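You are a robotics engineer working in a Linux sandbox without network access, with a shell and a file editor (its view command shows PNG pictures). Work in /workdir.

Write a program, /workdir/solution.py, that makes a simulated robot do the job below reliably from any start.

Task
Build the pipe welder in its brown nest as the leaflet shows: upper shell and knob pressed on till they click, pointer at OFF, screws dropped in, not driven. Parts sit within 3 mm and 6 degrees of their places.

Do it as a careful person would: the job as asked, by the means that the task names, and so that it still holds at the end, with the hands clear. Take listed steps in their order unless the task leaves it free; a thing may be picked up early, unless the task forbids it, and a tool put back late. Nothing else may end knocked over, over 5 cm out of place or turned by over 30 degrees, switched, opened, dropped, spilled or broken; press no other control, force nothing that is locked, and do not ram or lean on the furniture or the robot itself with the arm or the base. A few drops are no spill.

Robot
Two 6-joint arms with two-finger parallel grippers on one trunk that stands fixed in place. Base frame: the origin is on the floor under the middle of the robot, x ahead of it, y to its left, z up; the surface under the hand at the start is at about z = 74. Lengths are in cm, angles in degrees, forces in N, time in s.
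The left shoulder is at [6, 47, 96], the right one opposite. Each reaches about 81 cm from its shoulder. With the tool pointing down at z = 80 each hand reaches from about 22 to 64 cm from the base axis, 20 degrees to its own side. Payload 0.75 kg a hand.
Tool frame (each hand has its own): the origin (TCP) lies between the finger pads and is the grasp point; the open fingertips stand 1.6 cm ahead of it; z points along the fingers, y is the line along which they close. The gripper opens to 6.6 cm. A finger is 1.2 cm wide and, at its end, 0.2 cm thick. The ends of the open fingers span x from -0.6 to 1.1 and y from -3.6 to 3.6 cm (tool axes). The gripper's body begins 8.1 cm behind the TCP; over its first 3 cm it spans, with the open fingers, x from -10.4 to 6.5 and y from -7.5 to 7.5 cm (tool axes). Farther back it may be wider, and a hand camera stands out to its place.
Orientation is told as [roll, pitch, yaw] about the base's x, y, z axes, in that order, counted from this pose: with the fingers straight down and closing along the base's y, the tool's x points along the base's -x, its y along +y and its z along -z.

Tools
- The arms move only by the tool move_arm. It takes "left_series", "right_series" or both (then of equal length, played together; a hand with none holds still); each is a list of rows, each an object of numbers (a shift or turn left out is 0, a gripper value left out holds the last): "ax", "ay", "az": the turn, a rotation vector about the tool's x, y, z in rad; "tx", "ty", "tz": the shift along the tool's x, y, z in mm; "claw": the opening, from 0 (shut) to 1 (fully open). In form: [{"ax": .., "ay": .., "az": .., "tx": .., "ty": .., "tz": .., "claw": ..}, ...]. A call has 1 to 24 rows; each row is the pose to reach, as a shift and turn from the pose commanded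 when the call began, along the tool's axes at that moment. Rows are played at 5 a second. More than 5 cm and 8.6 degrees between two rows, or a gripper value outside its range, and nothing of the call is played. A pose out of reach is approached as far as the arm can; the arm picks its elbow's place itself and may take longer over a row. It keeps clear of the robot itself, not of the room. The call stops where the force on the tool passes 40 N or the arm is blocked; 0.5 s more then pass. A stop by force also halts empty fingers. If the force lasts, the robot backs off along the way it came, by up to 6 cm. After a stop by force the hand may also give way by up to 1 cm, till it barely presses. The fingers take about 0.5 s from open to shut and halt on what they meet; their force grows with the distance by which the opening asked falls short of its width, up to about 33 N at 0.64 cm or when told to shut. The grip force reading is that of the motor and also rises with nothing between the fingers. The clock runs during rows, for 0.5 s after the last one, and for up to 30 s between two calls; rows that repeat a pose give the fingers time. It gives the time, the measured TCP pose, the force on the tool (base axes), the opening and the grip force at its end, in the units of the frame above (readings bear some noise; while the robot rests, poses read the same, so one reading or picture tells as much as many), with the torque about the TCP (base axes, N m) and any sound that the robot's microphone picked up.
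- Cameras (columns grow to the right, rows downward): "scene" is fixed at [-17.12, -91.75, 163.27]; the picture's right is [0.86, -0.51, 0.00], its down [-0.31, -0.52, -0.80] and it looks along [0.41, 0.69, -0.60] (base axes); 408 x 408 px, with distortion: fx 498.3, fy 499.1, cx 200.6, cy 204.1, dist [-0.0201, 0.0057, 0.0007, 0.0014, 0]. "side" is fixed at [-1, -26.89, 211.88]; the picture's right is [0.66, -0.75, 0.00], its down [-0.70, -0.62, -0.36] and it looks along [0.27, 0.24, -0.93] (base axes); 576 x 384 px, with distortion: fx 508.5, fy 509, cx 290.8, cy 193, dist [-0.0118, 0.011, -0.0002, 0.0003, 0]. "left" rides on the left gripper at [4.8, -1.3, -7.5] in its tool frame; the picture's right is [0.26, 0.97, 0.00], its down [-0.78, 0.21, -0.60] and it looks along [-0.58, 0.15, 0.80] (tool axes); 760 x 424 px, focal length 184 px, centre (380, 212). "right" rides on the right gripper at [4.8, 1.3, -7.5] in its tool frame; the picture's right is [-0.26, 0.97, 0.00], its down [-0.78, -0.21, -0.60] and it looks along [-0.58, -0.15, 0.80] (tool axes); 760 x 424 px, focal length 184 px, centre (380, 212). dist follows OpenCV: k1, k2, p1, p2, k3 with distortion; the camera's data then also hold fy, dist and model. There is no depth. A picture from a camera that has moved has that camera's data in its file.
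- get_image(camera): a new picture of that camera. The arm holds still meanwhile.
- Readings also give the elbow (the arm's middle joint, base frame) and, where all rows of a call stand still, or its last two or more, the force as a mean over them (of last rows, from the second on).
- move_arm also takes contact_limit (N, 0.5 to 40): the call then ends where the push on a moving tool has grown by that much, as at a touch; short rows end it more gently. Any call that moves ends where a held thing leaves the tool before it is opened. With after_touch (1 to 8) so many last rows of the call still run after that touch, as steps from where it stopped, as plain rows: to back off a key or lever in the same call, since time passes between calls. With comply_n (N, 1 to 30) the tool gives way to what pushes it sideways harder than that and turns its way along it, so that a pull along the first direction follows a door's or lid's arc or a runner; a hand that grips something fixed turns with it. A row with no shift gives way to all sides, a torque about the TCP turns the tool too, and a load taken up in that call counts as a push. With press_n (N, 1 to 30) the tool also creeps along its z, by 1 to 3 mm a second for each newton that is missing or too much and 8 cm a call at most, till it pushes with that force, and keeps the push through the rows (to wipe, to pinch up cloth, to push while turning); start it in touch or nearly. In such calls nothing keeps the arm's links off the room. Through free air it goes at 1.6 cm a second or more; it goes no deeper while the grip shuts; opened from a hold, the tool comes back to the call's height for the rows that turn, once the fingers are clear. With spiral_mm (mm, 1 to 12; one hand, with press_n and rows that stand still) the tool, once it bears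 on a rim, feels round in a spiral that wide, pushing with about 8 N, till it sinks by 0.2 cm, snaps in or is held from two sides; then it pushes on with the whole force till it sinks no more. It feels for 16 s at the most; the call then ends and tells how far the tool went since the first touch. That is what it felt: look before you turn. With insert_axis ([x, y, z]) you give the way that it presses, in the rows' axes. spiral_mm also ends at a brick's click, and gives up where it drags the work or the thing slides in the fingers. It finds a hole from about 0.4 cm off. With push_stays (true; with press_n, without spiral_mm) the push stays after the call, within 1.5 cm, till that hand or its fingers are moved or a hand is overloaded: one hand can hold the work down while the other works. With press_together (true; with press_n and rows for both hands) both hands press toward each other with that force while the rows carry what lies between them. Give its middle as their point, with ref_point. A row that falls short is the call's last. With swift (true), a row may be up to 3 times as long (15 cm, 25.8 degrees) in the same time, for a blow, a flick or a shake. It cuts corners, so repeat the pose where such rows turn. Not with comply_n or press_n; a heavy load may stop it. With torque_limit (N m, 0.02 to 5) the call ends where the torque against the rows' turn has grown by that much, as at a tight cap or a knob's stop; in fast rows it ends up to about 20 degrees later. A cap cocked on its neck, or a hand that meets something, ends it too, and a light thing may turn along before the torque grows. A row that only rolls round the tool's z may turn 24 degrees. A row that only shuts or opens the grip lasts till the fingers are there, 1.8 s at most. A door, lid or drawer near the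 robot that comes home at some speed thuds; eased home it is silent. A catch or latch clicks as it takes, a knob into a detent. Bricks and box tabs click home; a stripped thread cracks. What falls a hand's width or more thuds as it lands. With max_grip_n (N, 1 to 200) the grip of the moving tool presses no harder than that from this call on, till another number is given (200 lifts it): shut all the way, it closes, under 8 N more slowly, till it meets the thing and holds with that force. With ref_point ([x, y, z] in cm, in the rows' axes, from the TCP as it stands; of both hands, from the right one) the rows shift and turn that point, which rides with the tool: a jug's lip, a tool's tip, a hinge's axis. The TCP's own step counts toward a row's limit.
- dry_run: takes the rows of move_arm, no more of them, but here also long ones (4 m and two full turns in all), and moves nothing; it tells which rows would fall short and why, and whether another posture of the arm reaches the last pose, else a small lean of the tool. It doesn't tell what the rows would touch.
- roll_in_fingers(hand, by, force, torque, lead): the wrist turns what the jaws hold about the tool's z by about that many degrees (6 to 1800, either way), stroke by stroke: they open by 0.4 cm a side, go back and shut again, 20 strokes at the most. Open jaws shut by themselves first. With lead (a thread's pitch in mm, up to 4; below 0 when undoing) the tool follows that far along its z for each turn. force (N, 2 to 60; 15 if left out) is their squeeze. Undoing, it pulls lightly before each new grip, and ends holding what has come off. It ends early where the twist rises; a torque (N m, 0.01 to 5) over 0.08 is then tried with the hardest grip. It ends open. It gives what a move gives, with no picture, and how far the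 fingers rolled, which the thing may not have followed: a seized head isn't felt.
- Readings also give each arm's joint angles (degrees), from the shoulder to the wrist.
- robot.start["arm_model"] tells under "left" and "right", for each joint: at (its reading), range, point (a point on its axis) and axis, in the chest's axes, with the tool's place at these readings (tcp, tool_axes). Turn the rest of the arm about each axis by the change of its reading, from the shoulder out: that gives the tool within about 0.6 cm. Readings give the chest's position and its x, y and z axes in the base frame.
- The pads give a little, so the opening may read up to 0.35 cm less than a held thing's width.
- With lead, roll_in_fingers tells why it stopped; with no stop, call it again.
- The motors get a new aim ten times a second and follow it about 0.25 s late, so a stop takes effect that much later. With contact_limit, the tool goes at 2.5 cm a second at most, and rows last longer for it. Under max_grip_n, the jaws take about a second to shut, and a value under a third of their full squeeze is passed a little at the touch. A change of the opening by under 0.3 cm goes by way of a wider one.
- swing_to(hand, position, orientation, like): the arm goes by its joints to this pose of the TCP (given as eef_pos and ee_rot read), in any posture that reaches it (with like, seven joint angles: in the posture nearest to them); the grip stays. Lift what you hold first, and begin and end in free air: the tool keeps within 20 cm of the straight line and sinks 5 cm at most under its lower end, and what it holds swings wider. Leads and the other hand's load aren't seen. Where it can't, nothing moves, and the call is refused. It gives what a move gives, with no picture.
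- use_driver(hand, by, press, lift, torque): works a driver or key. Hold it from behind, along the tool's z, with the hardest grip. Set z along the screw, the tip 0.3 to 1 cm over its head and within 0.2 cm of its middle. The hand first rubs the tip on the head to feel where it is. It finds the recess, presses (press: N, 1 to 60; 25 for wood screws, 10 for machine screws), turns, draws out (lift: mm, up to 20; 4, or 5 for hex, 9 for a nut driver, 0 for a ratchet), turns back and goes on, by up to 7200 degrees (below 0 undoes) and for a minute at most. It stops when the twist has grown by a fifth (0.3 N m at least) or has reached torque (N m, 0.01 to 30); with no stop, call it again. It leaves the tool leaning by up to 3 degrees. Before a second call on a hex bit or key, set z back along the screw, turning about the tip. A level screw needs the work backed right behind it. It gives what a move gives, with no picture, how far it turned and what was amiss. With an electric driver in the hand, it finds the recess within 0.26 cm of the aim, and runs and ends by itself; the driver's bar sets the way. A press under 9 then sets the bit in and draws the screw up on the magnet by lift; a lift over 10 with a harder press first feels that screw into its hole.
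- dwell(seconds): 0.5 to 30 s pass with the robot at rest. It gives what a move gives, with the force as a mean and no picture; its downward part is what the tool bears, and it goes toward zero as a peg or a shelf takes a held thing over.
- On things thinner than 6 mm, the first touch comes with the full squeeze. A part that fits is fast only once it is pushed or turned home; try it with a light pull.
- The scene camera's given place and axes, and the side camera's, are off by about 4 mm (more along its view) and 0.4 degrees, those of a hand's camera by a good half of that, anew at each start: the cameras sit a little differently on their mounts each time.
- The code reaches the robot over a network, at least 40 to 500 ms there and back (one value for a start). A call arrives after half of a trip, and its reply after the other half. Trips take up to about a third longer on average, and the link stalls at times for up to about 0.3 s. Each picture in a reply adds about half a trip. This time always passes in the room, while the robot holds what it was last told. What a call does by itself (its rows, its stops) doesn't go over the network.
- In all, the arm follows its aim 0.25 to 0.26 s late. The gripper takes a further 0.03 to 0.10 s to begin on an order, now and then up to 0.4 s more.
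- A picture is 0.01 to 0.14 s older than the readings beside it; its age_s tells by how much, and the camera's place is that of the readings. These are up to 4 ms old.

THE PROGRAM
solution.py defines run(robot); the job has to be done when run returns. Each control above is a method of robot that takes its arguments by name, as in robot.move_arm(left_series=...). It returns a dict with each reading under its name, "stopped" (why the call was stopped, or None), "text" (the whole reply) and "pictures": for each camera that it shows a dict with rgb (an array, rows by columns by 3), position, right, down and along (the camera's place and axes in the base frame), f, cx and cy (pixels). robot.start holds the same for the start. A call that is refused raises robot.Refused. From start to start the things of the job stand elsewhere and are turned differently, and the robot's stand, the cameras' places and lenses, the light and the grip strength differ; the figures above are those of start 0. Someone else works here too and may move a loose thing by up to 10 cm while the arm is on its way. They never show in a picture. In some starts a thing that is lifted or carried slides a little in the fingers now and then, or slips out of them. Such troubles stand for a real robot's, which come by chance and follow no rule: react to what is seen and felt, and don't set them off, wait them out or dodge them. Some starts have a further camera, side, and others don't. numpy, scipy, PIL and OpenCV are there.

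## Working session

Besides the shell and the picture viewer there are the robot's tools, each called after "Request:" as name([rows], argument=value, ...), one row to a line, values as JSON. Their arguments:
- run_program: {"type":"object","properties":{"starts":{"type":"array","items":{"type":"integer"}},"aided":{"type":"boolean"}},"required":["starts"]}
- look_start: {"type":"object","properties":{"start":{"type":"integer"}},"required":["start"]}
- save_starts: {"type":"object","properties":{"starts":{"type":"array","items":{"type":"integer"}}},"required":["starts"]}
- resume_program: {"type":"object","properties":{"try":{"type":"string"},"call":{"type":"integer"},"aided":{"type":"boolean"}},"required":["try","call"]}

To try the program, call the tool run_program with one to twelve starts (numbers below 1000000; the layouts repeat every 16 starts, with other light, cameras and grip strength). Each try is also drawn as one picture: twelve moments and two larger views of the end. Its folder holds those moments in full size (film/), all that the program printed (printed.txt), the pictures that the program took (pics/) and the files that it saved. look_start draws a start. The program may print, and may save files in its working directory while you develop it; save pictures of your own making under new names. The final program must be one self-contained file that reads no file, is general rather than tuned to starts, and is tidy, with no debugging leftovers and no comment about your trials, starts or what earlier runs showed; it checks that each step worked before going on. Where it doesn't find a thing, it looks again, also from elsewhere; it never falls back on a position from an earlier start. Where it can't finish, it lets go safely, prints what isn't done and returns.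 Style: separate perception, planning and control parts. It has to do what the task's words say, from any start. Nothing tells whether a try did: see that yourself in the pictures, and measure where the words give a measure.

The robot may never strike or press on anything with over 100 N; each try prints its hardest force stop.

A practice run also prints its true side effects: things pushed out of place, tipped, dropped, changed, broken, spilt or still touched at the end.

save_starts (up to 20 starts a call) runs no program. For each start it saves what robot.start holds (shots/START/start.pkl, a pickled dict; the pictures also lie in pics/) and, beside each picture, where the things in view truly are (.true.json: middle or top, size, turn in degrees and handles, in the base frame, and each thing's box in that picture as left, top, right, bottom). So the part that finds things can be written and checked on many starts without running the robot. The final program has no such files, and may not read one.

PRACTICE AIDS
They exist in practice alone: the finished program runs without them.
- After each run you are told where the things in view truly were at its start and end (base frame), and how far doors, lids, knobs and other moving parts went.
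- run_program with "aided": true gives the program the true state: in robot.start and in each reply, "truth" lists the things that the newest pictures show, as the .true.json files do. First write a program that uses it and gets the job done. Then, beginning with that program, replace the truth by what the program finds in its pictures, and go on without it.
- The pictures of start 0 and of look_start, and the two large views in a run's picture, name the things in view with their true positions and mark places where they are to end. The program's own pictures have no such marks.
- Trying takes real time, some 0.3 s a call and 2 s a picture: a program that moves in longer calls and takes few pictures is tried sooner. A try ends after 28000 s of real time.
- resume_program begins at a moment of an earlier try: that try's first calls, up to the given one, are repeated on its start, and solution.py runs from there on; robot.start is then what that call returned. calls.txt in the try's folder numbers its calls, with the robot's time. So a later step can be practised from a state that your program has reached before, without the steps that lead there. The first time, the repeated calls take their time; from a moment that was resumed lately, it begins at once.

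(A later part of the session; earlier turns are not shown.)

```bash
cd /workdir; grep STEER runs/030_start*/log.txt | cut -c1-260
```

```text
runs/030_start44/log.txt:8 c7 STEER 0 3 [0.10 0.10 4.60] [0.30 -0.10 3.40] [-0.90 0.00 0.40] relax [-1.11 -0.26 -1.22] [-0.69 0.10 -1.00] 
runs/030_start44/log.txt:14 c13 STEER 0.60 3 [0.20 -0.40 4.20] [0.30 -0.30 2.50] [-0.60 -0.30 0.30] relax [0.03 0.06 -0.09] [-0.39 -0.10 -0.20] 
runs/030_start44/log.txt:21 c18 STEER 1.00 2 [0.40 0.10 2.60] [-0.80 0.10 -1.00] relax [0.28 -0.26 3.19] [0.12 -0.71 3.08] 
runs/030_start44/log.txt:29 c26 STEER 0 5 [0.50 -1.00 4.10] [0.70 0.60 4.20] [-1.10 0.10 1.10] [-1.20 0.00 0.90] [-0.50 -0.30 -1.50] relax [0.53 0.08 1.51] [0.19 -0.12 1.90] 
runs/030_start44/log.txt:38 c34 STEER 0.60 5 [0.80 -1.00 4.70] [-0.40 -0.70 3.40] [-0.30 -0.20 1.30] [-0.10 -0.20 0.90] [-0.20 -0.10 -1.00] relax [-0.37 0.12 0.20] [-0.32 -0.10 0.19] 
runs/030_start44/log.txt:49 c43 STEER 1.00 5 [0.20 1.20 3.10] [0.50 -0.40 2.50] [0.70 -0.90 1.10] [-2.80 1.70 0.70] [-1.10 -1.50 -1.40] relax [0.46 -0.18 0.10] [0.46 -0.18 0.10] 
runs/030_start44/log.txt:57 c50 STEER 0 4 [-0.10 -0.90 4.90] [-0.50 -1.00 2.60] [0.40 0.50 0.50] [-0.70 0.70 0.30] relax [-0.35 -0.33 1.09] [-0.32 -0.46 1.09] 
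runs/030_start44/log.txt:65 c56 STEER 0.60 2 [-1.20 1.60 1.90] [-1.30 0.10 -0.70] relax [-0.22 -0.60 -0.32] [0.31 -1.31 -0.72] 
runs/030_start44/log.txt:72 c62 STEER 1.00 3 [0.70 -0.80 5.40] [0.20 -1.00 2.80] [-4.30 1.70 0.10] relax [0.31 -0.08 1.50] [0.65 0.44 1.82] 
runs/030_start44/log.txt:83 c69 STEER 0 3 [0.80 0.40 3.70] [-0.30 0.20 1.60] [-1.00 0.10 -0.10] relax [-0.19 -0.12 -0.61] [-0.20 0.02 -0.61] 
runs/030_start44/log.txt:93 c80 STEER 0.60 8 [0.70 0.70 5.50] [-0.70 0.80 3.50] [-0.80 0.50 3.40] [0.50 -1.60 2.60] [1.00 -0.20 1.90] [-1.60 -0.20 0.90] [-0.60 0.20 1.10] [0.60 0.50 -0.10] relax [-0.41 0.23 -0.41] [-0.43 0.70 -0.33] 
runs/030_start44/log.txt:102 c88 STEER 1.00 5 [0.30 -0.40 4.50] [-0.10 0.40 4.40] [0.10 0.70 3.00] [0.40 0.00 0.60] [-0.30 0.30 -1.00] relax [-0.33 -0.28 -0.41] [-0.38 -0.03 -0.41] 
runs/030_start44/log.txt:111 c97 STEER 0 6 [1.00 -0.10 5.70] [-1.20 0.00 2.20] [-0.10 0.20 2.30] [0.30 0.40 1.90] [0.30 0.10 1.10] [0.00 -0.20 -1.30] relax [-1.46 -0.17 -0.23] [-1.14 -1.20 0.19] 
runs/030_start44/log.txt:119 c105 STEER 0.60 5 [0.50 0.00 4.40] [0.30 0.10 3.40] [-0.70 0.30 1.30] [-0.60 0.30 0.50] [0.70 -1.00 -1.60] relax [-0.53 -0.36 -0.21] [-0.17 -0.20 -0.10] 
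runs/030_start44/log.txt:128 c113 STEER 1.00 5 [-0.20 -0.70 5.40] [-0.20 -0.10 2.90] [-0.10 0.20 1.40] [0.10 0.20 0.70] [-0.20 0.10 -0.90] relax [-1.03 -0.53 -0.52] [-0.95 -0.14 -0.52] 
runs/030_start44/log.txt:136 c121 STEER 0 5 [-0.20 -1.20 6.70] [0.60 0.80 5.10] [-0.70 0.40 3.20] [-0.60 -0.00 1.50] [-0.20 0.10 0.30] relax [-1.10 -0.01 -0.52] [-1.14 0.50 -0.63] 
runs/030_start44/log.txt:147 c131 STEER 0.60 6 [-1.90 -0.60 4.90] [-0.60 -0.50 4.50] [-0.60 -0.90 2.10] [0.70 0.80 1.30] [-0.20 -0.10 1.20] [-0.40 -0.70 -0.60] relax [0.56 0.57 -0.01] [0.45 1.00 -0.12] 
runs/030_start44/log.txt:159 c143 STEER 1.00 9 [-0.80 -0.80 6.10] [-1.80 -0.30 2.50] [0.00 1.50 2.60] [-1.40 -1.70 2.80] [0.10 0.50 1.50] [2.10 1.50 1.70] [-1.20 -0.30 1.00] [0.40 -1.90 0.60] [1.50 2.00 -1.10] relax [-0.80 -0.06 -0.41] [-0.91 0.52 -0.62] 
runs/030_start44/log.txt:169 c151 STEER 0 5 [1.10 -0.80 6.20] [0.10 -0.40 4.60] [-0.60 -0.30 3.40] [-1.20 0.00 1.20] [0.20 0.60 0.30] relax [-0.91 -0.02 -0.21] [-0.48 -0.23 -0.10] 
runs/030_start44/log.txt:178 c160 STEER 0.60 6 [-0.10 -1.20 6.20] [-0.00 -1.30 5.80] [-0.60 1.60 4.40] [-0.40 -0.00 3.00] [-0.50 -0.50 2.20] [-0.20 0.90 -0.30] relax [0.86 -0.28 0.32] [-0.75 0.18 0.10] 
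runs/030_start44/log.txt:188 c168 STEER 1.00 4 [0.60 -0.50 5.80] [0.60 -0.30 2.90] [-0.10 0.10 0.80] [-0.50 0.40 -0.90] relax [0.05 0.50 1.30] [-0.57 0.76 1.39] 
runs/030_start44/log.txt:197 c176 STEER 0 5 [-0.60 -0.50 5.90] [-0.30 -0.60 4.40] [-0.40 0.40 1.70] [-0.50 0.50 0.50] [0.20 -0.60 -0.80] relax [-0.71 -0.07 -0.51] [-0.38 -0.26 -0.71] 
runs/030_start44/log.txt:206 c185 STEER 0.60 6 [-0.50 -0.60 6.30] [-0.50 -0.60 5.00] [-0.20 0.50 3.80] [-0.70 0.40 0.60] [1.60 -0.60 0.70] [-2.20 0.00 -2.10] relax [-1.33 0.62 -0.22] [-1.04 1.07 0.10] 
runs/030_start44/log.txt:217 c196 STEER 1.00 8 [-0.40 -1.30 6.30] [-0.50 -1.20 5.60] [-0.60 1.30 3.60] [-1.20 0.60 2.30] [0.10 -0.20 1.90] [0.40 -0.40 1.20] [1.80 0.00 1.40] [-3.30 0.50 -2.70] relax [-1.08 -0.09 1.18] [0.75 0.31 1.41] 
runs/030_start44/log.txt:227 c206 STEER 0 7 [-0.90 -0.50 7.30] [-1.30 -0.60 5.60] [1.60 1.20 5.40] [0.70 -0.40 3.90] [-0.70 -0.20 2.20] [-0.70 -0.30 1.00] [-0.70 -0.40 -2.10] relax [0.33 0.47 0.21] [-1.12 0.86 -0.10] 
runs/030_start44/log.txt:238 c215 STEER 0.60 5 [-0.70 0.00 3.40] [-1.20 0.30 2.40] [-0.50 -0.20 2.20] [-0.40 -0.20 0.60] [1.80 -0.00 -0.40] relax [-0.57 0.44 -0.50] [-0.18 0.18 -0.40] 
runs/030_start44/log.txt:249 c226 STEER 1.00 8 [-0.10 -1.30 5.40] [-0.10 -1.50 5.30] [0.40 1.00 5.90] [-0.80 -0.60 2.50] [-0.60 -0.00 2.30] [-0.20 -0.10 2.20] [0.20 -0.00 1.60] [0.20 -0.10 -0.50] relax [0.33 0.47 0.01] [-1.18 1.08 -0.10] 
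runs/030_start45/log.txt:13 c8 STEER 0 4 [1.20 0.30 5.90] [-0.10 0.20 3.00] [-0.50 0.60 1.60] [1.00 0.20 0.30] relax [-1.51 0.10 -1.74] [-1.44 0.02 -1.64] 
runs/030_start45/log.txt:23 c15 STEER 0.60 4 [0.30 -0.10 6.00] [-0.10 0.50 4.00] [-0.10 0.70 2.00] [-0.40 -0.30 -0.60] relax [0.33 0.04 -0.39] [-1.00 -0.28 -0.72] 
runs/030_start45/log.txt:31 c21 STEER 1.00 3 [-0.20 -0.00 3.80] [-0.40 -0.00 2.60] [-0.70 0.10 0.30] relax [0.46 -0.06 -0.00] [0.46 -0.06 0.10] 
runs/030_start45/log.txt:41 c28 STEER 0 4 [0.10 0.30 5.40] [-0.20 0.20 4.10] [-0.30 -0.20 2.90] [-0.70 0.10 -0.00] relax [0.03 0.27 -0.70] [-0.11 0.27 -0.80] 
runs/030_start45/log.txt:51 c36 STEER 0.60 5 [0.00 0.00 6.40] [0.10 -0.00 4.20] [-0.40 0.10 1.30] [0.30 0.10 0.80] [0.30 0.10 -0.50] relax [-1.01 0.18 -1.82] [-1.13 0.21 -1.73] 
runs/030_start45/log.txt:61 c43 STEER 1.00 4 [-0.20 1.40 5.70] [-0.40 0.70 4.40] [-0.70 0.50 1.70] [0.20 -1.60 -0.30] relax [-0.16 -0.21 -0.41] [-0.31 -0.20 -0.51] 
runs/030_start45/log.txt:74 c54 STEER 0 8 [0.40 -0.90 6.40] [0.00 -0.40 4.50] [-0.80 0.40 2.10] [-0.90 0.50 1.80] [0.80 1.30 2.00] [-0.20 0.30 0.80] [0.20 -0.00 0.70] [0.90 -0.40 -0.20] relax [-1.08 -0.58 -1.33] [-1.01 -0.51 -1.23] 
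runs/030_start45/log.txt:85 c61 STEER 0.60 3 [0.30 -1.70 3.80] [-0.30 0.60 2.10] [-0.60 -0.40 0.20] relax [0.06 0.32 -0.19] [0.05 0.19 -0.29] 
runs/030_start45/log.txt:95 c69 STEER 1.00 5 [0.30 -0.30 6.00] [-0.10 0.10 4.30] [-0.70 0.10 1.50] [-0.00 0.10 1.00] [0.20 -0.00 -0.90] relax [0.11 0.16 -1.20] [0.04 0.09 -1.30] 
runs/030_start45/log.txt:104 c76 STEER 0 4 [0.30 0.40 6.40] [0.40 0.40 4.80] [0.40 0.20 2.70] [-0.40 -0.10 -0.10] relax [-2.02 -0.31 -1.97] [-0.96 -0.42 -1.33] 
runs/030_start45/log.txt:113 c83 STEER 0.60 4 [-0.90 0.20 4.30] [0.90 -0.20 2.80] [-0.70 0.30 1.10] [0.10 0.00 -0.10] relax [-0.32 0.08 -0.41] [-0.60 0.20 -0.42] 
runs/030_start45/log.txt:123 c90 STEER 1.00 4 [-0.70 0.90 6.40] [0.30 0.40 5.40] [-0.20 0.30 2.60] [-1.10 0.10 -0.80] relax [-0.54 -0.34 -0.62] [0.30 -0.40 -0.20] 
runs/030_start45/log.txt:135 c100 STEER 0 7 [-0.30 -0.40 5.60] [-1.50 0.30 2.80] [0.00 0.10 2.60] [0.50 0.10 2.40] [1.30 -0.10 2.20] [1.00 0.00 1.10] [-0.10 0.10 -0.10] relax [-2.28 0.23 -0.98] [-0.42 -0.10 -0.62] 
runs/030_start45/log.txt:146 c108 STEER 0.60 5 [0.40 -0.90 6.60] [-0.40 -0.20 4.80] [-0.30 0.10 3.60] [-0.60 0.10 1.00] [-1.00 -0.20 -1.70] relax [0.78 0.50 0.22] [0.70 0.43 0.12] 
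runs/030_start45/log.txt:156 c115 STEER 1.00 3 [0.10 -0.50 2.90] [-0.50 0.70 0.70] [-0.60 0.50 -1.10] relax [-0.26 -0.51 -0.62] [-0.20 -0.58 -0.62] 
runs/030_start45/log.txt:165 c121 STEER 0 2 [-1.00 0.10 3.70] [-1.60 0.10 -0.40] relax [0.50 -0.05 -1.29] [0.50 -0.05 -1.39] 
runs/030_start45/log.txt:173 c128 STEER 0.60 4 [0.10 0.40 6.70] [-0.20 0.20 4.40] [-0.60 -0.20 2.40] [-1.20 -0.00 -1.10] relax [-0.89 0.58 -1.12] [0.43 0.53 -0.39] 
runs/030_start45/log.txt:185 c137 STEER 1.00 6 [0.50 -0.80 7.00] [-0.30 -0.50 4.70] [-0.10 0.40 4.10] [-0.40 0.30 1.90] [-0.50 0.30 0.70] [0.10 0.30 -0.80] relax [0.34 0.19 -0.79] [0.54 0.20 -0.88] 
runs/030_start45/log.txt:197 c147 STEER 0 7 [0.70 0.50 6.20] [0.30 0.80 4.40] [0.20 -1.00 3.30] [-0.50 -0.90 2.10] [-1.20 0.60 1.40] [-0.20 1.10 0.80] [-0.70 -0.20 -0.70] relax [-0.18 -0.39 -0.31] [-0.85 -0.87 -0.23] 
runs/030_start45/log.txt:207 c155 STEER 0.60 5 [0.50 -0.10 6.40] [-0.10 0.10 5.20] [0.20 0.00 2.80] [-0.60 0.10 1.50] [-0.60 0.20 -0.60] relax [-1.01 -0.72 -1.54] [-0.93 -0.85 -1.44] 
runs/030_start45/log.txt:218 c163 STEER 1.00 4 [0.30 0.10 4.20] [-0.30 0.40 1.30] [0.10 0.40 0.80] [-0.10 0.30 -0.70] relax [0.30 -0.61 -0.50] [0.26 -0.25 -0.39] 
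runs/030_start45/log.txt:229 c171 STEER 0 4 [0.00 1.10 3.70] [-0.20 0.30 2.80] [-0.40 -0.10 1.50] [-0.60 -0.20 -0.60] relax [0.30 -0.95 -0.50] [0.25 0.34 -0.58] 
runs/030_start45/log.txt:241 c179 STEER 0.60 4 [0.10 0.20 3.90] [0.50 0.30 2.60] [-0.20 0.60 0.60] [-0.50 0.10 -0.40] relax [-0.61 -0.69 -0.93] [-0.33 0.17 -0.61] 
runs/030_start45/log.txt:254 c189 STEER 1.00 6 [-0.00 0.70 3.90] [-0.90 0.30 1.50] [-1.00 0.40 1.20] [0.20 -0.10 1.20] [0.80 0.40 0.90] [0.30 0.40 -0.80] relax [-0.28 -0.50 -0.40] [-0.41 0.11 -0.39] 
runs/030_start45/log.txt:266 c198 STEER 0 5 [-0.30 0.80 4.30] [-0.10 1.00 2.60] [-0.30 -0.20 2.00] [-0.50 -0.40 0.80] [0.30 -0.70 -1.00] relax [0.85 0.17 -0.36] [-0.28 -0.49 -0.90] 
runs/030_start45/log.txt:278 c208 STEER 0.60 7 [-0.60 -0.30 7.40] [-0.70 -0.40 5.00] [-0.50 -0.20 4.00] [1.20 1.50 2.90] [-0.80 -0.20 0.80] [0.20 -0.00 1.10] [0.60 0.20 0.10] relax [-2.45 0.86 -1.35] [-2.05 0.78 -1.24] 
runs/030_start45/log.txt:290 c216 STEER 1.00 4 [-0.10 -0.20 4.80] [-0.10 -0.10 3.20] [-0.90 0.00 1.50] [-1.20 0.40 0.20] relax [0.31 0.17 0.01] [0.31 0.17 0.01] 
runs/030_start47/log.txt:9 c7 STEER 0 3 [0.80 0.50 5.50] [0.20 0.70 2.50] [-1.70 -1.10 -0.90] relax [-0.46 0.48 -0.11] [0.37 0.56 -0.20] 
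runs/030_start47/log.txt:19 c16 STEER 0.60 5 [1.90 0.10 7.50] [-1.00 -0.10 2.90] [-1.20 -0.20 2.50] [1.10 0.70 2.00] [-2.60 -1.10 -3.40] relax [-0.85 -0.78 -0.22] [-0.86 -1.22 -0.24] 
runs/030_start47/log.txt:29 c25 STEER 1.00 5 [1.50 0.00 6.30] [-2.60 -1.00 3.00] [2.50 0.50 3.90] [-1.50 -0.10 0.40] [-0.40 0.30 0.30] relax [1.22 0.36 0.31] [1.00 0.64 -0.10] 
runs/030_start47/log.txt:38 c32 STEER 0 3 [1.20 0.00 5.10] [0.50 0.20 1.70] [-0.40 0.30 -0.10] relax [-0.18 0.35 0.69] [1.85 0.07 1.92] 
runs/030_start47/log.txt:49 c43 STEER 0.60 8 [0.70 0.20 5.90] [0.10 1.30 2.70] [-0.90 1.20 1.60] [0.30 -2.10 2.70] [-0.10 -0.20 1.60] [0.20 0.40 1.30] [0.70 0.70 0.70] [0.10 0.20 -1.20] relax [-1.35 -0.51 -0.21] [-0.06 -0.57 -0.08] 
runs/030_start47/log.txt:57 c49 STEER 1.00 2 [-0.60 -0.40 2.10] [-1.10 -0.30 -0.00] relax [0.43 0.04 0.00] [1.92 0.15 0.12] 
runs/030_start47/log.txt:65 c56 STEER 0 4 [0.20 1.20 5.60] [-0.30 0.10 4.00] [-0.70 0.30 1.20] [-1.20 0.20 -1.80] relax [0.29 0.33 -0.70] [0.43 0.38 -0.99] 
runs/030_start47/log.txt:72 c62 STEER 0.60 3 [0.50 1.20 5.10] [-1.10 0.70 1.60] [0.60 0.30 0.00] relax [-0.67 -0.20 0.19] [-0.61 -0.13 0.19] 
runs/030_start47/log.txt:84 c72 STEER 1.00 6 [1.20 -0.40 6.30] [-1.40 -0.20 2.90] [-1.90 1.10 1.30] [0.40 0.50 1.50] [1.00 -0.30 1.50] [-1.90 -0.90 -1.90] relax [-1.91 0.63 -0.24] [-1.77 0.64 -0.04] 
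runs/030_start47/log.txt:94 c80 STEER 0 5 [-0.20 1.30 3.90] [-0.60 1.20 1.50] [-0.10 -1.20 1.20] [1.10 -0.70 1.00] [-1.10 -0.60 -0.70] relax [0.03 0.86 0.00] [0.14 0.02 2.70] 
runs/030_start47/log.txt:102 c86 STEER 0.60 2 [1.00 -0.00 4.50] [-1.80 0.30 -2.80] relax [0.39 0.15 0.10] [0.44 -0.13 0.20] 
runs/030_start47/log.txt:109 c92 STEER 1.00 3 [-0.30 -0.60 3.00] [-0.40 1.90 0.80] [-1.10 0.50 -1.80] relax [0.58 -0.05 1.80] [0.75 -0.08 2.10] 
runs/030_start47/log.txt:117 c98 STEER 0 2 [-0.70 -1.00 5.30] [-2.00 -0.90 -0.30] relax [0.42 1.01 0.21] [0.14 0.02 2.10] 
runs/030_start47/log.txt:129 c110 STEER 0.60 8 [-0.10 -1.30 5.50] [-0.10 -0.50 5.00] [0.10 1.60 5.00] [-0.90 0.00 1.20] [-0.10 -0.60 1.30] [0.40 0.70 1.90] [1.00 0.80 0.40] [0.20 -0.90 -1.60] relax [-0.49 0.32 3.50] [0.70 -0.57 3.00] 
runs/030_start47/log.txt:140 c119 STEER 1.00 5 [0.80 -1.00 7.00] [-0.50 -0.10 3.60] [-1.30 -0.30 1.30] [-0.10 0.80 0.50] [2.00 -0.10 -0.40] relax [-0.16 -0.55 0.89] [0.92 -0.66 1.20] 
runs/030_start47/log.txt:146 c124 STEER 0 2 [1.50 -0.30 4.20] [-0.90 0.50 -0.50] relax [0.70 0.06 2.30] [0.26 -0.54 0.70] 
runs/030_start47/log.txt:153 c129 STEER 0.60 2 [-0.60 1.40 2.90] [-1.40 -0.10 0.30] relax [0.20 0.10 0.50] [0.35 -0.29 0.50] 
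runs/030_start47/log.txt:163 c138 STEER 1.00 5 [1.50 -0.50 6.40] [-1.40 -0.30 3.00] [-0.90 0.30 2.00] [0.90 0.10 1.60] [0.40 -0.00 -2.10] relax [-0.71 0.36 1.10] [0.21 0.41 1.90] 
runs/030_start47/log.txt:173 c147 STEER 0 6 [0.70 1.10 4.80] [-0.60 0.60 2.40] [-1.20 0.30 0.80] [1.00 -0.70 1.60] [0.70 -0.70 1.30] [-1.50 0.70 -0.10] relax [0.51 0.38 0.11] [0.55 1.00 -0.10] 
runs/030_start47/log.txt:181 c155 STEER 0.60 5 [0.90 0.60 5.40] [-1.10 0.20 2.40] [-1.50 -0.40 0.70] [1.20 0.20 0.60] [-0.70 -0.40 -0.30] relax [-0.77 0.52 -0.12] [-0.56 0.46 0.18] 
runs/030_start47/log.txt:192 c164 STEER 1.00 5 [-0.40 -0.90 1.80] [0.30 0.10 1.80] [0.40 0.90 1.70] [-0.90 0.40 1.20] [0.50 -0.80 0.00] relax [-0.10 0.25 1.79] [0.05 0.12 1.89] 
runs/030_start47/log.txt:202 c173 STEER 0 5 [-1.90 2.40 3.60] [0.40 1.00 3.80] [0.30 -1.50 3.70] [-1.30 -1.50 0.80] [-1.50 0.20 -1.80] relax [0.81 -0.84 1.80] [1.31 -0.79 2.01] 
runs/030_start47/log.txt:210 c179 STEER 0.60 2 [0.30 0.20 4.50] [-1.40 -0.20 -0.40] relax [-0.27 0.24 -0.21] [-0.14 0.14 -0.10] 
runs/030_start47/log.txt:219 c186 STEER 1.00 3 [0.60 0.80 4.40] [0.30 -1.00 3.80] [-2.00 0.80 -1.80] relax [0.03 0.77 2.47] [0.14 0.48 2.68] 
runs/030_start47/log.txt:228 c193 STEER 0 3 [-0.30 -0.80 3.40] [-0.50 -0.00 0.40] [-0.60 0.50 -1.60] relax [0.12 0.18 -0.70] [0.39 0.10 -0.59] 
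runs/030_start47/log.txt:239 c203 STEER 0.60 6 [-1.40 0.90 2.90] [-2.70 -1.00 0.60] [0.40 0.30 1.50] [1.30 0.50 1.80] [-0.10 -0.00 0.80] [1.00 0.10 -0.50] relax [0.35 0.31 0.01] [0.53 0.80 0.00] 
runs/030_start47/log.txt:249 c211 STEER 1.00 4 [-0.10 -0.10 5.30] [0.10 0.00 4.00] [-0.70 0.20 1.50] [-0.90 0.30 0.30] relax [0.35 -0.29 -1.59] [0.16 0.20 -1.80] 
runs/030_start50/log.txt:13 c10 STEER 0 6 [0.30 0.90 4.90] [0.40 -0.30 3.30] [-0.60 -0.70 1.70] [-0.80 -0.70 1.30] [-0.10 0.40 0.70] [0.20 0.50 -0.30] relax [0.02 0.02 -0.10] [0.06 -0.03 -0.09] 
runs/030_start50/log.txt:22 c17 STEER 0.60 4 [0.30 0.20 5.10] [0.20 0.20 3.50] [-0.70 -0.10 1.70] [-1.20 -0.20 -0.90] relax [0.14 0.01 -0.10] [0.14 0.01 -0.10] 
runs/030_start50/log.txt:31 c25 STEER 1.00 4 [-0.20 2.10 3.80] [-0.30 0.50 3.30] [-0.30 -0.60 1.70] [-0.20 -0.80 0.10] relax [-0.18 -0.04 -0.50] [-0.35 -0.10 -0.50] 
runs/030_start50/log.txt:39 c32 STEER 0 4 [0.20 0.70 5.90] [-0.40 -0.60 2.00] [0.70 -0.30 0.60] [-0.30 -0.20 -0.90] relax [-0.07 -0.23 -0.10] [-0.14 -0.32 -0.10] 
runs/030_start50/log.txt:47 c39 STEER 0.60 4 [0.80 0.60 5.20] [-1.60 -1.50 2.40] [-1.40 -0.30 1.30] [0.30 0.90 0.20] relax [-0.83 -0.24 0.69] [-0.21 0.16 0.49] 
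runs/030_start50/log.txt:56 c47 STEER 1.00 5 [0.80 0.60 5.70] [-1.10 -0.90 3.30] [-0.50 0.10 1.90] [0.80 0.50 1.50] [-1.90 -0.90 -0.10] relax [-0.42 -0.23 -0.11] [-0.42 -0.23 -0.11] 
runs/030_start50/log.txt:64 c54 STEER 0 4 [0.80 0.20 5.60] [-0.10 -1.10 3.00] [-0.40 -1.10 1.50] [-0.50 -0.30 -0.30] relax [-0.40 0.49 -0.32] [-1.04 0.31 -0.23] 
runs/030_start50/log.txt:73 c62 STEER 0.60 5 [0.70 -0.10 5.20] [0.10 -0.90 3.50] [-0.70 0.80 1.90] [0.20 -0.70 2.00] [-0.60 0.50 0.20] relax [0.00 0.00 -0.50] [0.00 0.00 -0.50] 
runs/030_start50/log.txt:82 c70 STEER 1.00 5 [0.30 -0.60 4.30] [-0.20 0.50 2.80] [-0.50 -0.20 1.30] [0.60 -0.10 0.60] [-0.10 -0.20 -1.20] relax [-0.91 -0.17 -0.31] [-0.87 -0.37 -0.20] 
runs/030_start50/log.txt:93 c78 STEER 0 5 [0.40 -1.10 5.00] [0.50 0.20 4.80] [-0.30 0.20 3.50] [0.00 0.50 1.50] [-0.10 -0.50 -1.20] relax [-0.15 -0.08 -0.31] [-0.15 -0.08 -0.31] 
runs/030_start50/log.txt:102 c86 STEER 0.60 5 [0.50 -1.00 5.10] [0.00 0.10 4.20] [-0.40 0.40 2.90] [-0.40 0.30 0.80] [-0.40 -0.10 -0.40] relax [0.64 -1.26 -1.10] [-1.15 -0.87 -1.42] 
runs/030_start50/log.txt:111 c94 STEER 1.00 5 [-0.10 -1.20 5.40] [0.30 -0.10 4.80] [-0.30 0.40 3.60] [-0.10 0.50 1.50] [0.70 0.00 0.20] relax [-0.73 0.13 -0.50] [-0.36 -0.08 -0.50] 
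runs/030_start50/log.txt:121 c102 STEER 0 4 [-0.30 1.20 4.90] [-0.50 0.10 3.40] [0.20 -0.10 1.60] [-0.30 -0.00 0.10] relax [0.35 -0.32 -0.30] [0.79 -0.37 0.01] 
runs/030_start50/log.txt:132 c111 STEER 0.60 5 [0.50 0.30 5.80] [-0.40 0.30 3.90] [-0.30 -0.00 2.10] [0.20 -0.00 0.50] [-0.20 -0.10 -1.10] relax [-0.07 -0.07 -0.10] [-0.07 -0.07 -0.10] 
runs/030_start50/log.txt:142 c119 STEER 1.00 4 [0.40 -0.10 4.80] [-0.10 -0.20 2.80] [-0.60 -0.20 1.30] [0.00 0.80 -1.20] relax [0.16 -0.14 -0.20] [0.15 -0.00 -0.10] 
runs/030_start50/log.txt:151 c127 STEER 0 5 [0.10 -0.70 5.80] [-0.30 -0.80 4.20] [-0.50 0.50 2.10] [-0.10 0.60 1.50] [0.50 0.10 -0.10] relax [-0.57 -0.10 -0.21] [-0.53 -0.14 -0.21] 
runs/030_start50/log.txt:160 c135 STEER 0.60 5 [-0.20 -1.00 6.20] [-0.60 -0.10 4.60] [-0.70 0.00 3.00] [-0.80 0.20 1.30] [1.90 -1.00 0.40] relax [-0.95 0.24 -0.41] [-0.88 0.18 -0.31] 
runs/030_start50/log.txt:169 c143 STEER 1.00 4 [0.40 -0.20 3.50] [-0.10 -0.40 1.80] [-0.40 -0.20 1.10] [-0.10 -0.50 -0.50] relax [0.27 0.60 -0.08] [0.34 0.53 -0.08] 
runs/030_start50/log.txt:181 c152 STEER 0 6 [0.30 -0.40 6.90] [-0.40 -0.80 5.10] [-0.90 -0.80 3.80] [0.60 0.50 2.70] [0.20 0.90 1.20] [-0.40 -0.40 -0.30] relax [-1.24 -0.08 -0.93] [-1.10 -0.06 -0.93] 
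runs/030_start50/log.txt:191 c161 STEER 0.60 6 [-0.60 -0.50 7.30] [-0.90 -0.10 5.20] [0.60 -0.50 4.30] [0.40 -0.50 2.90] [0.40 -0.40 1.00] [0.10 0.90 -0.40] relax [-0.54 -0.05 -0.52] [-0.48 -0.07 -0.51] 
runs/030_start50/log.txt:200 c170 STEER 1.00 6 [-0.20 -0.40 7.40] [-0.80 -0.90 4.30] [0.40 -0.50 4.60] [-0.00 1.20 2.50] [-0.30 0.20 1.60] [0.40 -0.50 0.30] relax [-2.44 -0.97 -1.65] [-0.81 -0.87 -0.80] 
runs/030_start50/log.txt:210 c178 STEER 0 4 [0.30 0.00 4.50] [0.40 -0.60 2.60] [-0.40 -0.60 0.40] [-0.40 -0.50 -1.40] relax [0.42 -0.02 -0.09] [0.50 -0.08 0.01] 
runs/030_start50/log.txt:220 c186 STEER 0.60 4 [0.00 1.20 5.00] [-0.50 -0.50 3.30] [-0.30 -0.40 1.20] [-0.50 0.20 -0.40] relax [0.15 0.08 -0.00] [0.15 0.08 -0.00] 
runs/030_start50/log.txt:230 c195 STEER 1.00 6 [0.20 -1.00 6.90] [-0.10 -0.90 6.50] [-0.80 0.80 3.80] [0.70 -0.60 4.20] [0.00 -0.70 2.50] [-0.60 1.00 -0.20] relax [0.15 0.07 0.00] [0.01 0.05 -0.10] 
runs/030_start50/log.txt:239 c201 STEER 0 2 [0.40 0.40 3.90] [-2.00 -1.40 -0.10] relax [0.25 -0.25 -0.09] [0.25 -0.25 0.01] 
runs/030_start50/log.txt:249 c210 STEER 0.60 5 [0.90 -0.60 4.30] [-1.80 -0.80 0.50] [-0.10 0.90 0.60] [0.80 -0.40 0.80] [0.70 -0.50 0.20] relax [0.00 0.00 0.00] [0.08 -0.06 0.10] 
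runs/030_start50/log.txt:259 c220 STEER 1.00 7 [-0.60 -1.00 7.40] [-0.90 -0.80 6.20] [1.00 0.90 5.80] [-0.50 -0.80 4.20] [0.60 -0.50 3.50] [0.20 -0.30 2.10] [-0.40 -0.30 -0.50] relax [-0.75 -0.12 -0.53] [-0.75 -0.12 -0.53] 
```

```bash
cd /workdir; wc -l src/*.py; cat src/g_arm.py
```

```text
   227 src/a_geometry.py
   270 src/b_shapes.py
   269 src/c_vision.py
   130 src/d_scene.py
    47 src/da_station.py
   279 src/db_evidence.py
    92 src/dc_screw.py
   132 src/e_kinematics.py
    66 src/f_eye.py
   216 src/g_arm.py
   282 src/h_plan.py
   203 src/i_look.py
   539 src/j_work.py
    14 src/k_run.py
  2766 total


FULL_GAP = 6.6
TIP = np.array([TIP_X, 0.0, TIP_Z])
PLAY = 0.6


class Mishap(Exception):
    """A step can't go on as planned."""


class Arm:
    """Moves a hand to true poses, allowing for the sag and the friction of its joints."""

    def __init__(self, robot, side, sounds):
        self.robot, self.side, self.sounds = robot, side, sounds
        self.chain = Chain(robot.start["arm_model"][side], robot.start["chest position"])
        self.calibration = Calibration(self.chain)
        self._take(robot.start)
        self.camera = HandCamera(robot.start["pictures"][side], self.read_pose, self.calibration)
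        self.heading = np.zeros(6)
        self.trim = np.zeros(3)
        self.aim, self.aim_lost = self._command(self.joints, self.heading), True

    def _take(self, reply):
        angles = Rotation.from_euler("xyz", reply[self.side + "_ee_rot"], degrees=True)
        self.read_pose = pose(reply[self.side + "_eef_pos"], angles.as_matrix()) @ DOWN
        self.joints = self.chain.solve(self.read_pose)
        self.gap = reply[self.side + "_finger_gap"]
        self.force, self.grip = np.array(reply[self.side + "_contact_force"]), reply[self.side + "_grip_force"]
        self.reply = reply
        self.sounds += re.findall("snap|pop", str(reply.get("heard", "")))

    @property
    def tool(self):
        return self.calibration.tool(self.joints)

    def _slack(self, joints):
        """How far each joint sags from its command, and how far friction holds it to either side of that."""
        tool, points, _ = self.chain.frames(joints)
        outward = about_z(np.radians(joints[0]))[:, 0]
        elbow, wrist, hand = (np.array([points[2], points[3], tool[:3, 3]]) - points[0]) @ outward / 50
        sag = np.array([0, 0.38 * elbow + 0.66 * wrist + 0.33 * hand, 1.0 * (wrist - elbow) + 0.2 * (hand - elbow),
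                        0, 0.6 * (hand - wrist) - 0.12, 0])
        return sag, np.array([0.17, 0.3, 0.25, 0.15, 0.28, 0.2]) + 0.45 * np.abs(sag)

    def _command(self, joints, heading):
        """The pose to command so that joints moving with a heading (-1 to 1 each) come to these angles."""
        sag, friction = self._slack(joints)
        return shifted(self.chain.forward(joints - sag + heading * friction), self.trim)

    def _send(self, aims, gap=None, **options):
        """Plays commanded poses."""
        steps, last = [], self.aim
        for aim in aims:
            count = int(max(length(aim[:3, 3] - last[:3, 3]) / 4.8, angle_between(last, aim) / 8.3)) + 1
            steps += [blend(last, aim, (k + 1) / count) for k in range(count)]
            last = aim
        for first in range(0, len(steps), 24):
            rows = []
            for aim in steps[first:first + 24]:
                step = inverse(self.aim) @ aim
                rows.append(dict(zip(("tx", "ty", "tz", "ax", "ay", "az"),
                                     np.r_[10 * step[:3, 3], spin_vector(step)].tolist())))
                if gap is not None:
                    rows[-1]["claw"] = float(np.clip(gap / FULL_GAP, 0, 1))
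            self._take(self.robot.move_arm(**{self.side + "_series": rows}, **options))
            self.aim = aim
            self.aim_lost |= "out of reach" in self.reply["text"]
            if self.reply["stopped"]:
                self.heading, self.trim, self.aim = np.zeros(6), np.zeros(3), self.read_pose
                self.aim_lost = True
                raise Mishap(self.reply["stopped"])

    def _follow(self, path, gap=None, **options):
        """Leads the joints through a list of angles."""
        aims, last = [], self.joints
        for joints in path:
            self.heading = np.clip(self.heading + (joints - last) / 0.15, -1, 1)
            aims.append(self._command(joints, self.heading))
            last = joints
        self._send(aims, gap, **options)

    def _line(self, start, end, step):
        """The joints along a straight line of the tool; it slows down toward its end."""
        count = int(max(length(end[:3, 3] - start[:3, 3]) / step, angle_between(start, end) / 6)) + 1
        shares = np.r_[np.arange(1, count), count - 0.35, count] / count
        return [self.calibration.joints(blend(start, end, share)) for share in shares]

    def glide(self, *tools, step=2.0, gap=None, **options):
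        """Moves in straight lines through tool poses, by about step cm in a row."""
        path, last = [], self.tool
        for tool in tools:
            path += self._line(last, tool, step)
            last = tool
        self._follow(path, gap, **options)

    def _swing(self, start, end):
        """The joints along the way that turns them all evenly."""
        samples = [self.chain.forward(start + (end - start) * share) for share in np.linspace(0, 1, 9)]
        count = int(sum(max(length(b[:3, 3] - a[:3, 3]) / 4.0, angle_between(a, b) / 7.5)
                        for a, b in zip(samples, samples[1:]))) + 1
        return [start + (end - start) * share for share in np.r_[0.4, np.arange(1, count), count - 0.35, count] / count]

    def travel(self, tool, gap=None, cruise=0.0):
        """Moves through free air to a tool pose, crossing over with the fingertips no lower than a height."""
        if self.aim_lost:
            self.find_aim()
        self.trim = np.zeros(3)
        start = self.tool
        rise, over = (shifted(end, max(0.0, cruise - apply(end, TIP)[2]) * UP) for end in (start, tool))
        path = self._line(start, rise, 2.5)[:-2] + [self.calibration.joints(rise)]
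        path += self._swing(path[-1], self.calibration.joints(over))
        if over[2, 3] > tool[2, 3] + 0.01:
            path += self._line(over, tool, 2.5)
        self._follow(path, gap)
        droop = tool[2, 3] - self.tool[2, 3]
        if self.aim_lost:
            self.find_aim()
        elif droop > 0.2:
            self.trim = UP * min(droop, 1.0)

    def find_aim(self):
        """Gives the arm a known command again. The hand has to be in free air."""
        aim = self._command(self.joints, np.zeros(6))
        angles = Rotation.from_matrix((aim @ DOWN)[:3, :3]).as_euler("xyz", degrees=True)
        self.aim_lost = False
        try:
            self._take(self.robot.swing_to(hand=self.side, position=aim[:3, 3].tolist(), orientation=angles.tolist(),
                                           like=self.reply[self.side + "_joint angles"]))
            self.aim = aim
        except self.robot.Refused:
            pass

    def push(self, *shifts, gap=None, **options):
        """Shifts the command as it stands by each of some vectors in turn, one in a row."""
        self._send([shifted(self.aim, shift) for shift in shifts], gap, **options)

    def _swept(self, shift, point):
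        """The command that shifts a point of the tool: sideways by the wrist alone, up or down by the arm."""
        wrist = apply(self.aim, [0, 0, -self.chain.hand])
        lever = apply(self.aim, point) - wrist
        return pose(wrist + shift * UP, spin(np.cross(UP, shift) / lever[2])) @ pose(-wrist) @ self.aim

    def sweep(self, *shifts):
        """Takes the fingertips to each of some offsets in turn."""
        self._send([self._swept(shift, TIP) for shift in shifts])

    def steer(self, shift, point):
        """Shifts a point of the tool a little, taking up the play of the wrist's joints where they turn back."""
        joints = self.chain.solve(self._swept(shift, point))
        change = (joints - self.chain.solve(self.aim)) * [0, 0, 0, 1, 1, 0]
        heading = np.where(np.abs(change) > 0.08, np.sign(change), self.heading)
        aim = self.chain.forward(joints + PLAY * (heading - self.heading) * self._slack(joints)[1])
        self.heading = heading
        self._send([aim])

    def rise(self, height, gap=None):
        """Lifts the hand straight up, gently at first."""
        start = self.tool
        lifts = [lift for lift in (0.15, 0.35, 0.6, 1.0, 1.6, 2.4, 3.5, 5.0, 7.0) if lift < height] + [height]
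        self._follow([self.calibration.joints(shifted(start, lift * UP)) for lift in lifts], gap)

    def sink(self, depth, step=0.12):
        """Lowers the command of a hand that last moved down."""
        count = int(abs(depth) / step) + 1
        self.push(*[-UP * depth * (k + 1) / count for k in range(count)])

    def relax(self, gap=None):
        """Stops pressing on what the hand touches, and creeping on, without lifting it."""
        eased = self._command(self.joints, np.zeros(6))
        share = min(1.0, (0.6 + 0.055 * max(self.force[2], 0)) / max(eased[2, 3] - self.aim[2, 3], 0.1))
        self.heading = self.heading * (1 - share)
        self._send([blend(self.aim, eased, share)], gap)

    def axes_at(self, tool):
        """Outward from the shoulder, sideways and up, as rows."""
        return about_z(np.radians(self.chain.bearing(tool[:3, 3]))).T

    def home_in(self, tool, point=TIP, across=0.08, along=0.12, tries=4, gap=None, clear=0.0):
        """Brings a point of the tool to its place in a pose, always arriving from the same side.

        clear lengthens the straight way down. Returns what is left of the way.
        """
        outward, sideways, _ = self.axes_at(tool)
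        side = sideways * (-1 if self.side == "right" else 1)
        for attempt in range(tries):
            run_up = shifted(tool, (0.9 + clear) * UP - 0.35 * outward + 0.35 * side)
            path = self._line(self.tool, run_up, 1.5)[:-1]
            path[-1] = self.calibration.joints(run_up)
            path += [self.calibration.joints(shifted(tool, lift * UP + short * (side - outward)))
                     for lift, short in ((0.8 + clear, 0.1), (0.65 + clear, 0), (0.35 + clear / 3, 0), (0.12, 0), (0, 0))]
            self._follow(path, gap)
            miss = apply(tool, point) - apply(self.tool, point)
            if self.force[2] > 5.5:
                self.trim = self.trim + max(miss[2], 0.15) * UP
            elif length(miss[:2]) < across and abs(miss[2]) < along:
                break
            else:
                self.trim = self.trim + np.clip(miss, -1, 1) * (1.0 if attempt == 0 else 0.75)
        return miss

    def set_gap(self, gap, **options):
        self._send([self.aim], gap, **options)

    def close(self, gap, gently):
        """Grips. A gentle start lets the part settle between the fingers."""
        for options in [{"max_grip_n": 7}, {"max_grip_n": 200}] if gently else [{}]:
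            self.set_gap(gap, **options)

    def look(self):
        """A view from the hand's camera."""
        reply = self.robot.get_image(camera=self.side)
        self.sounds += re.findall("snap|pop", str(reply.get("heard", "")))
        picture = reply["pictures"][self.side]
        return picture, self.camera.view(picture, self.gap)
```

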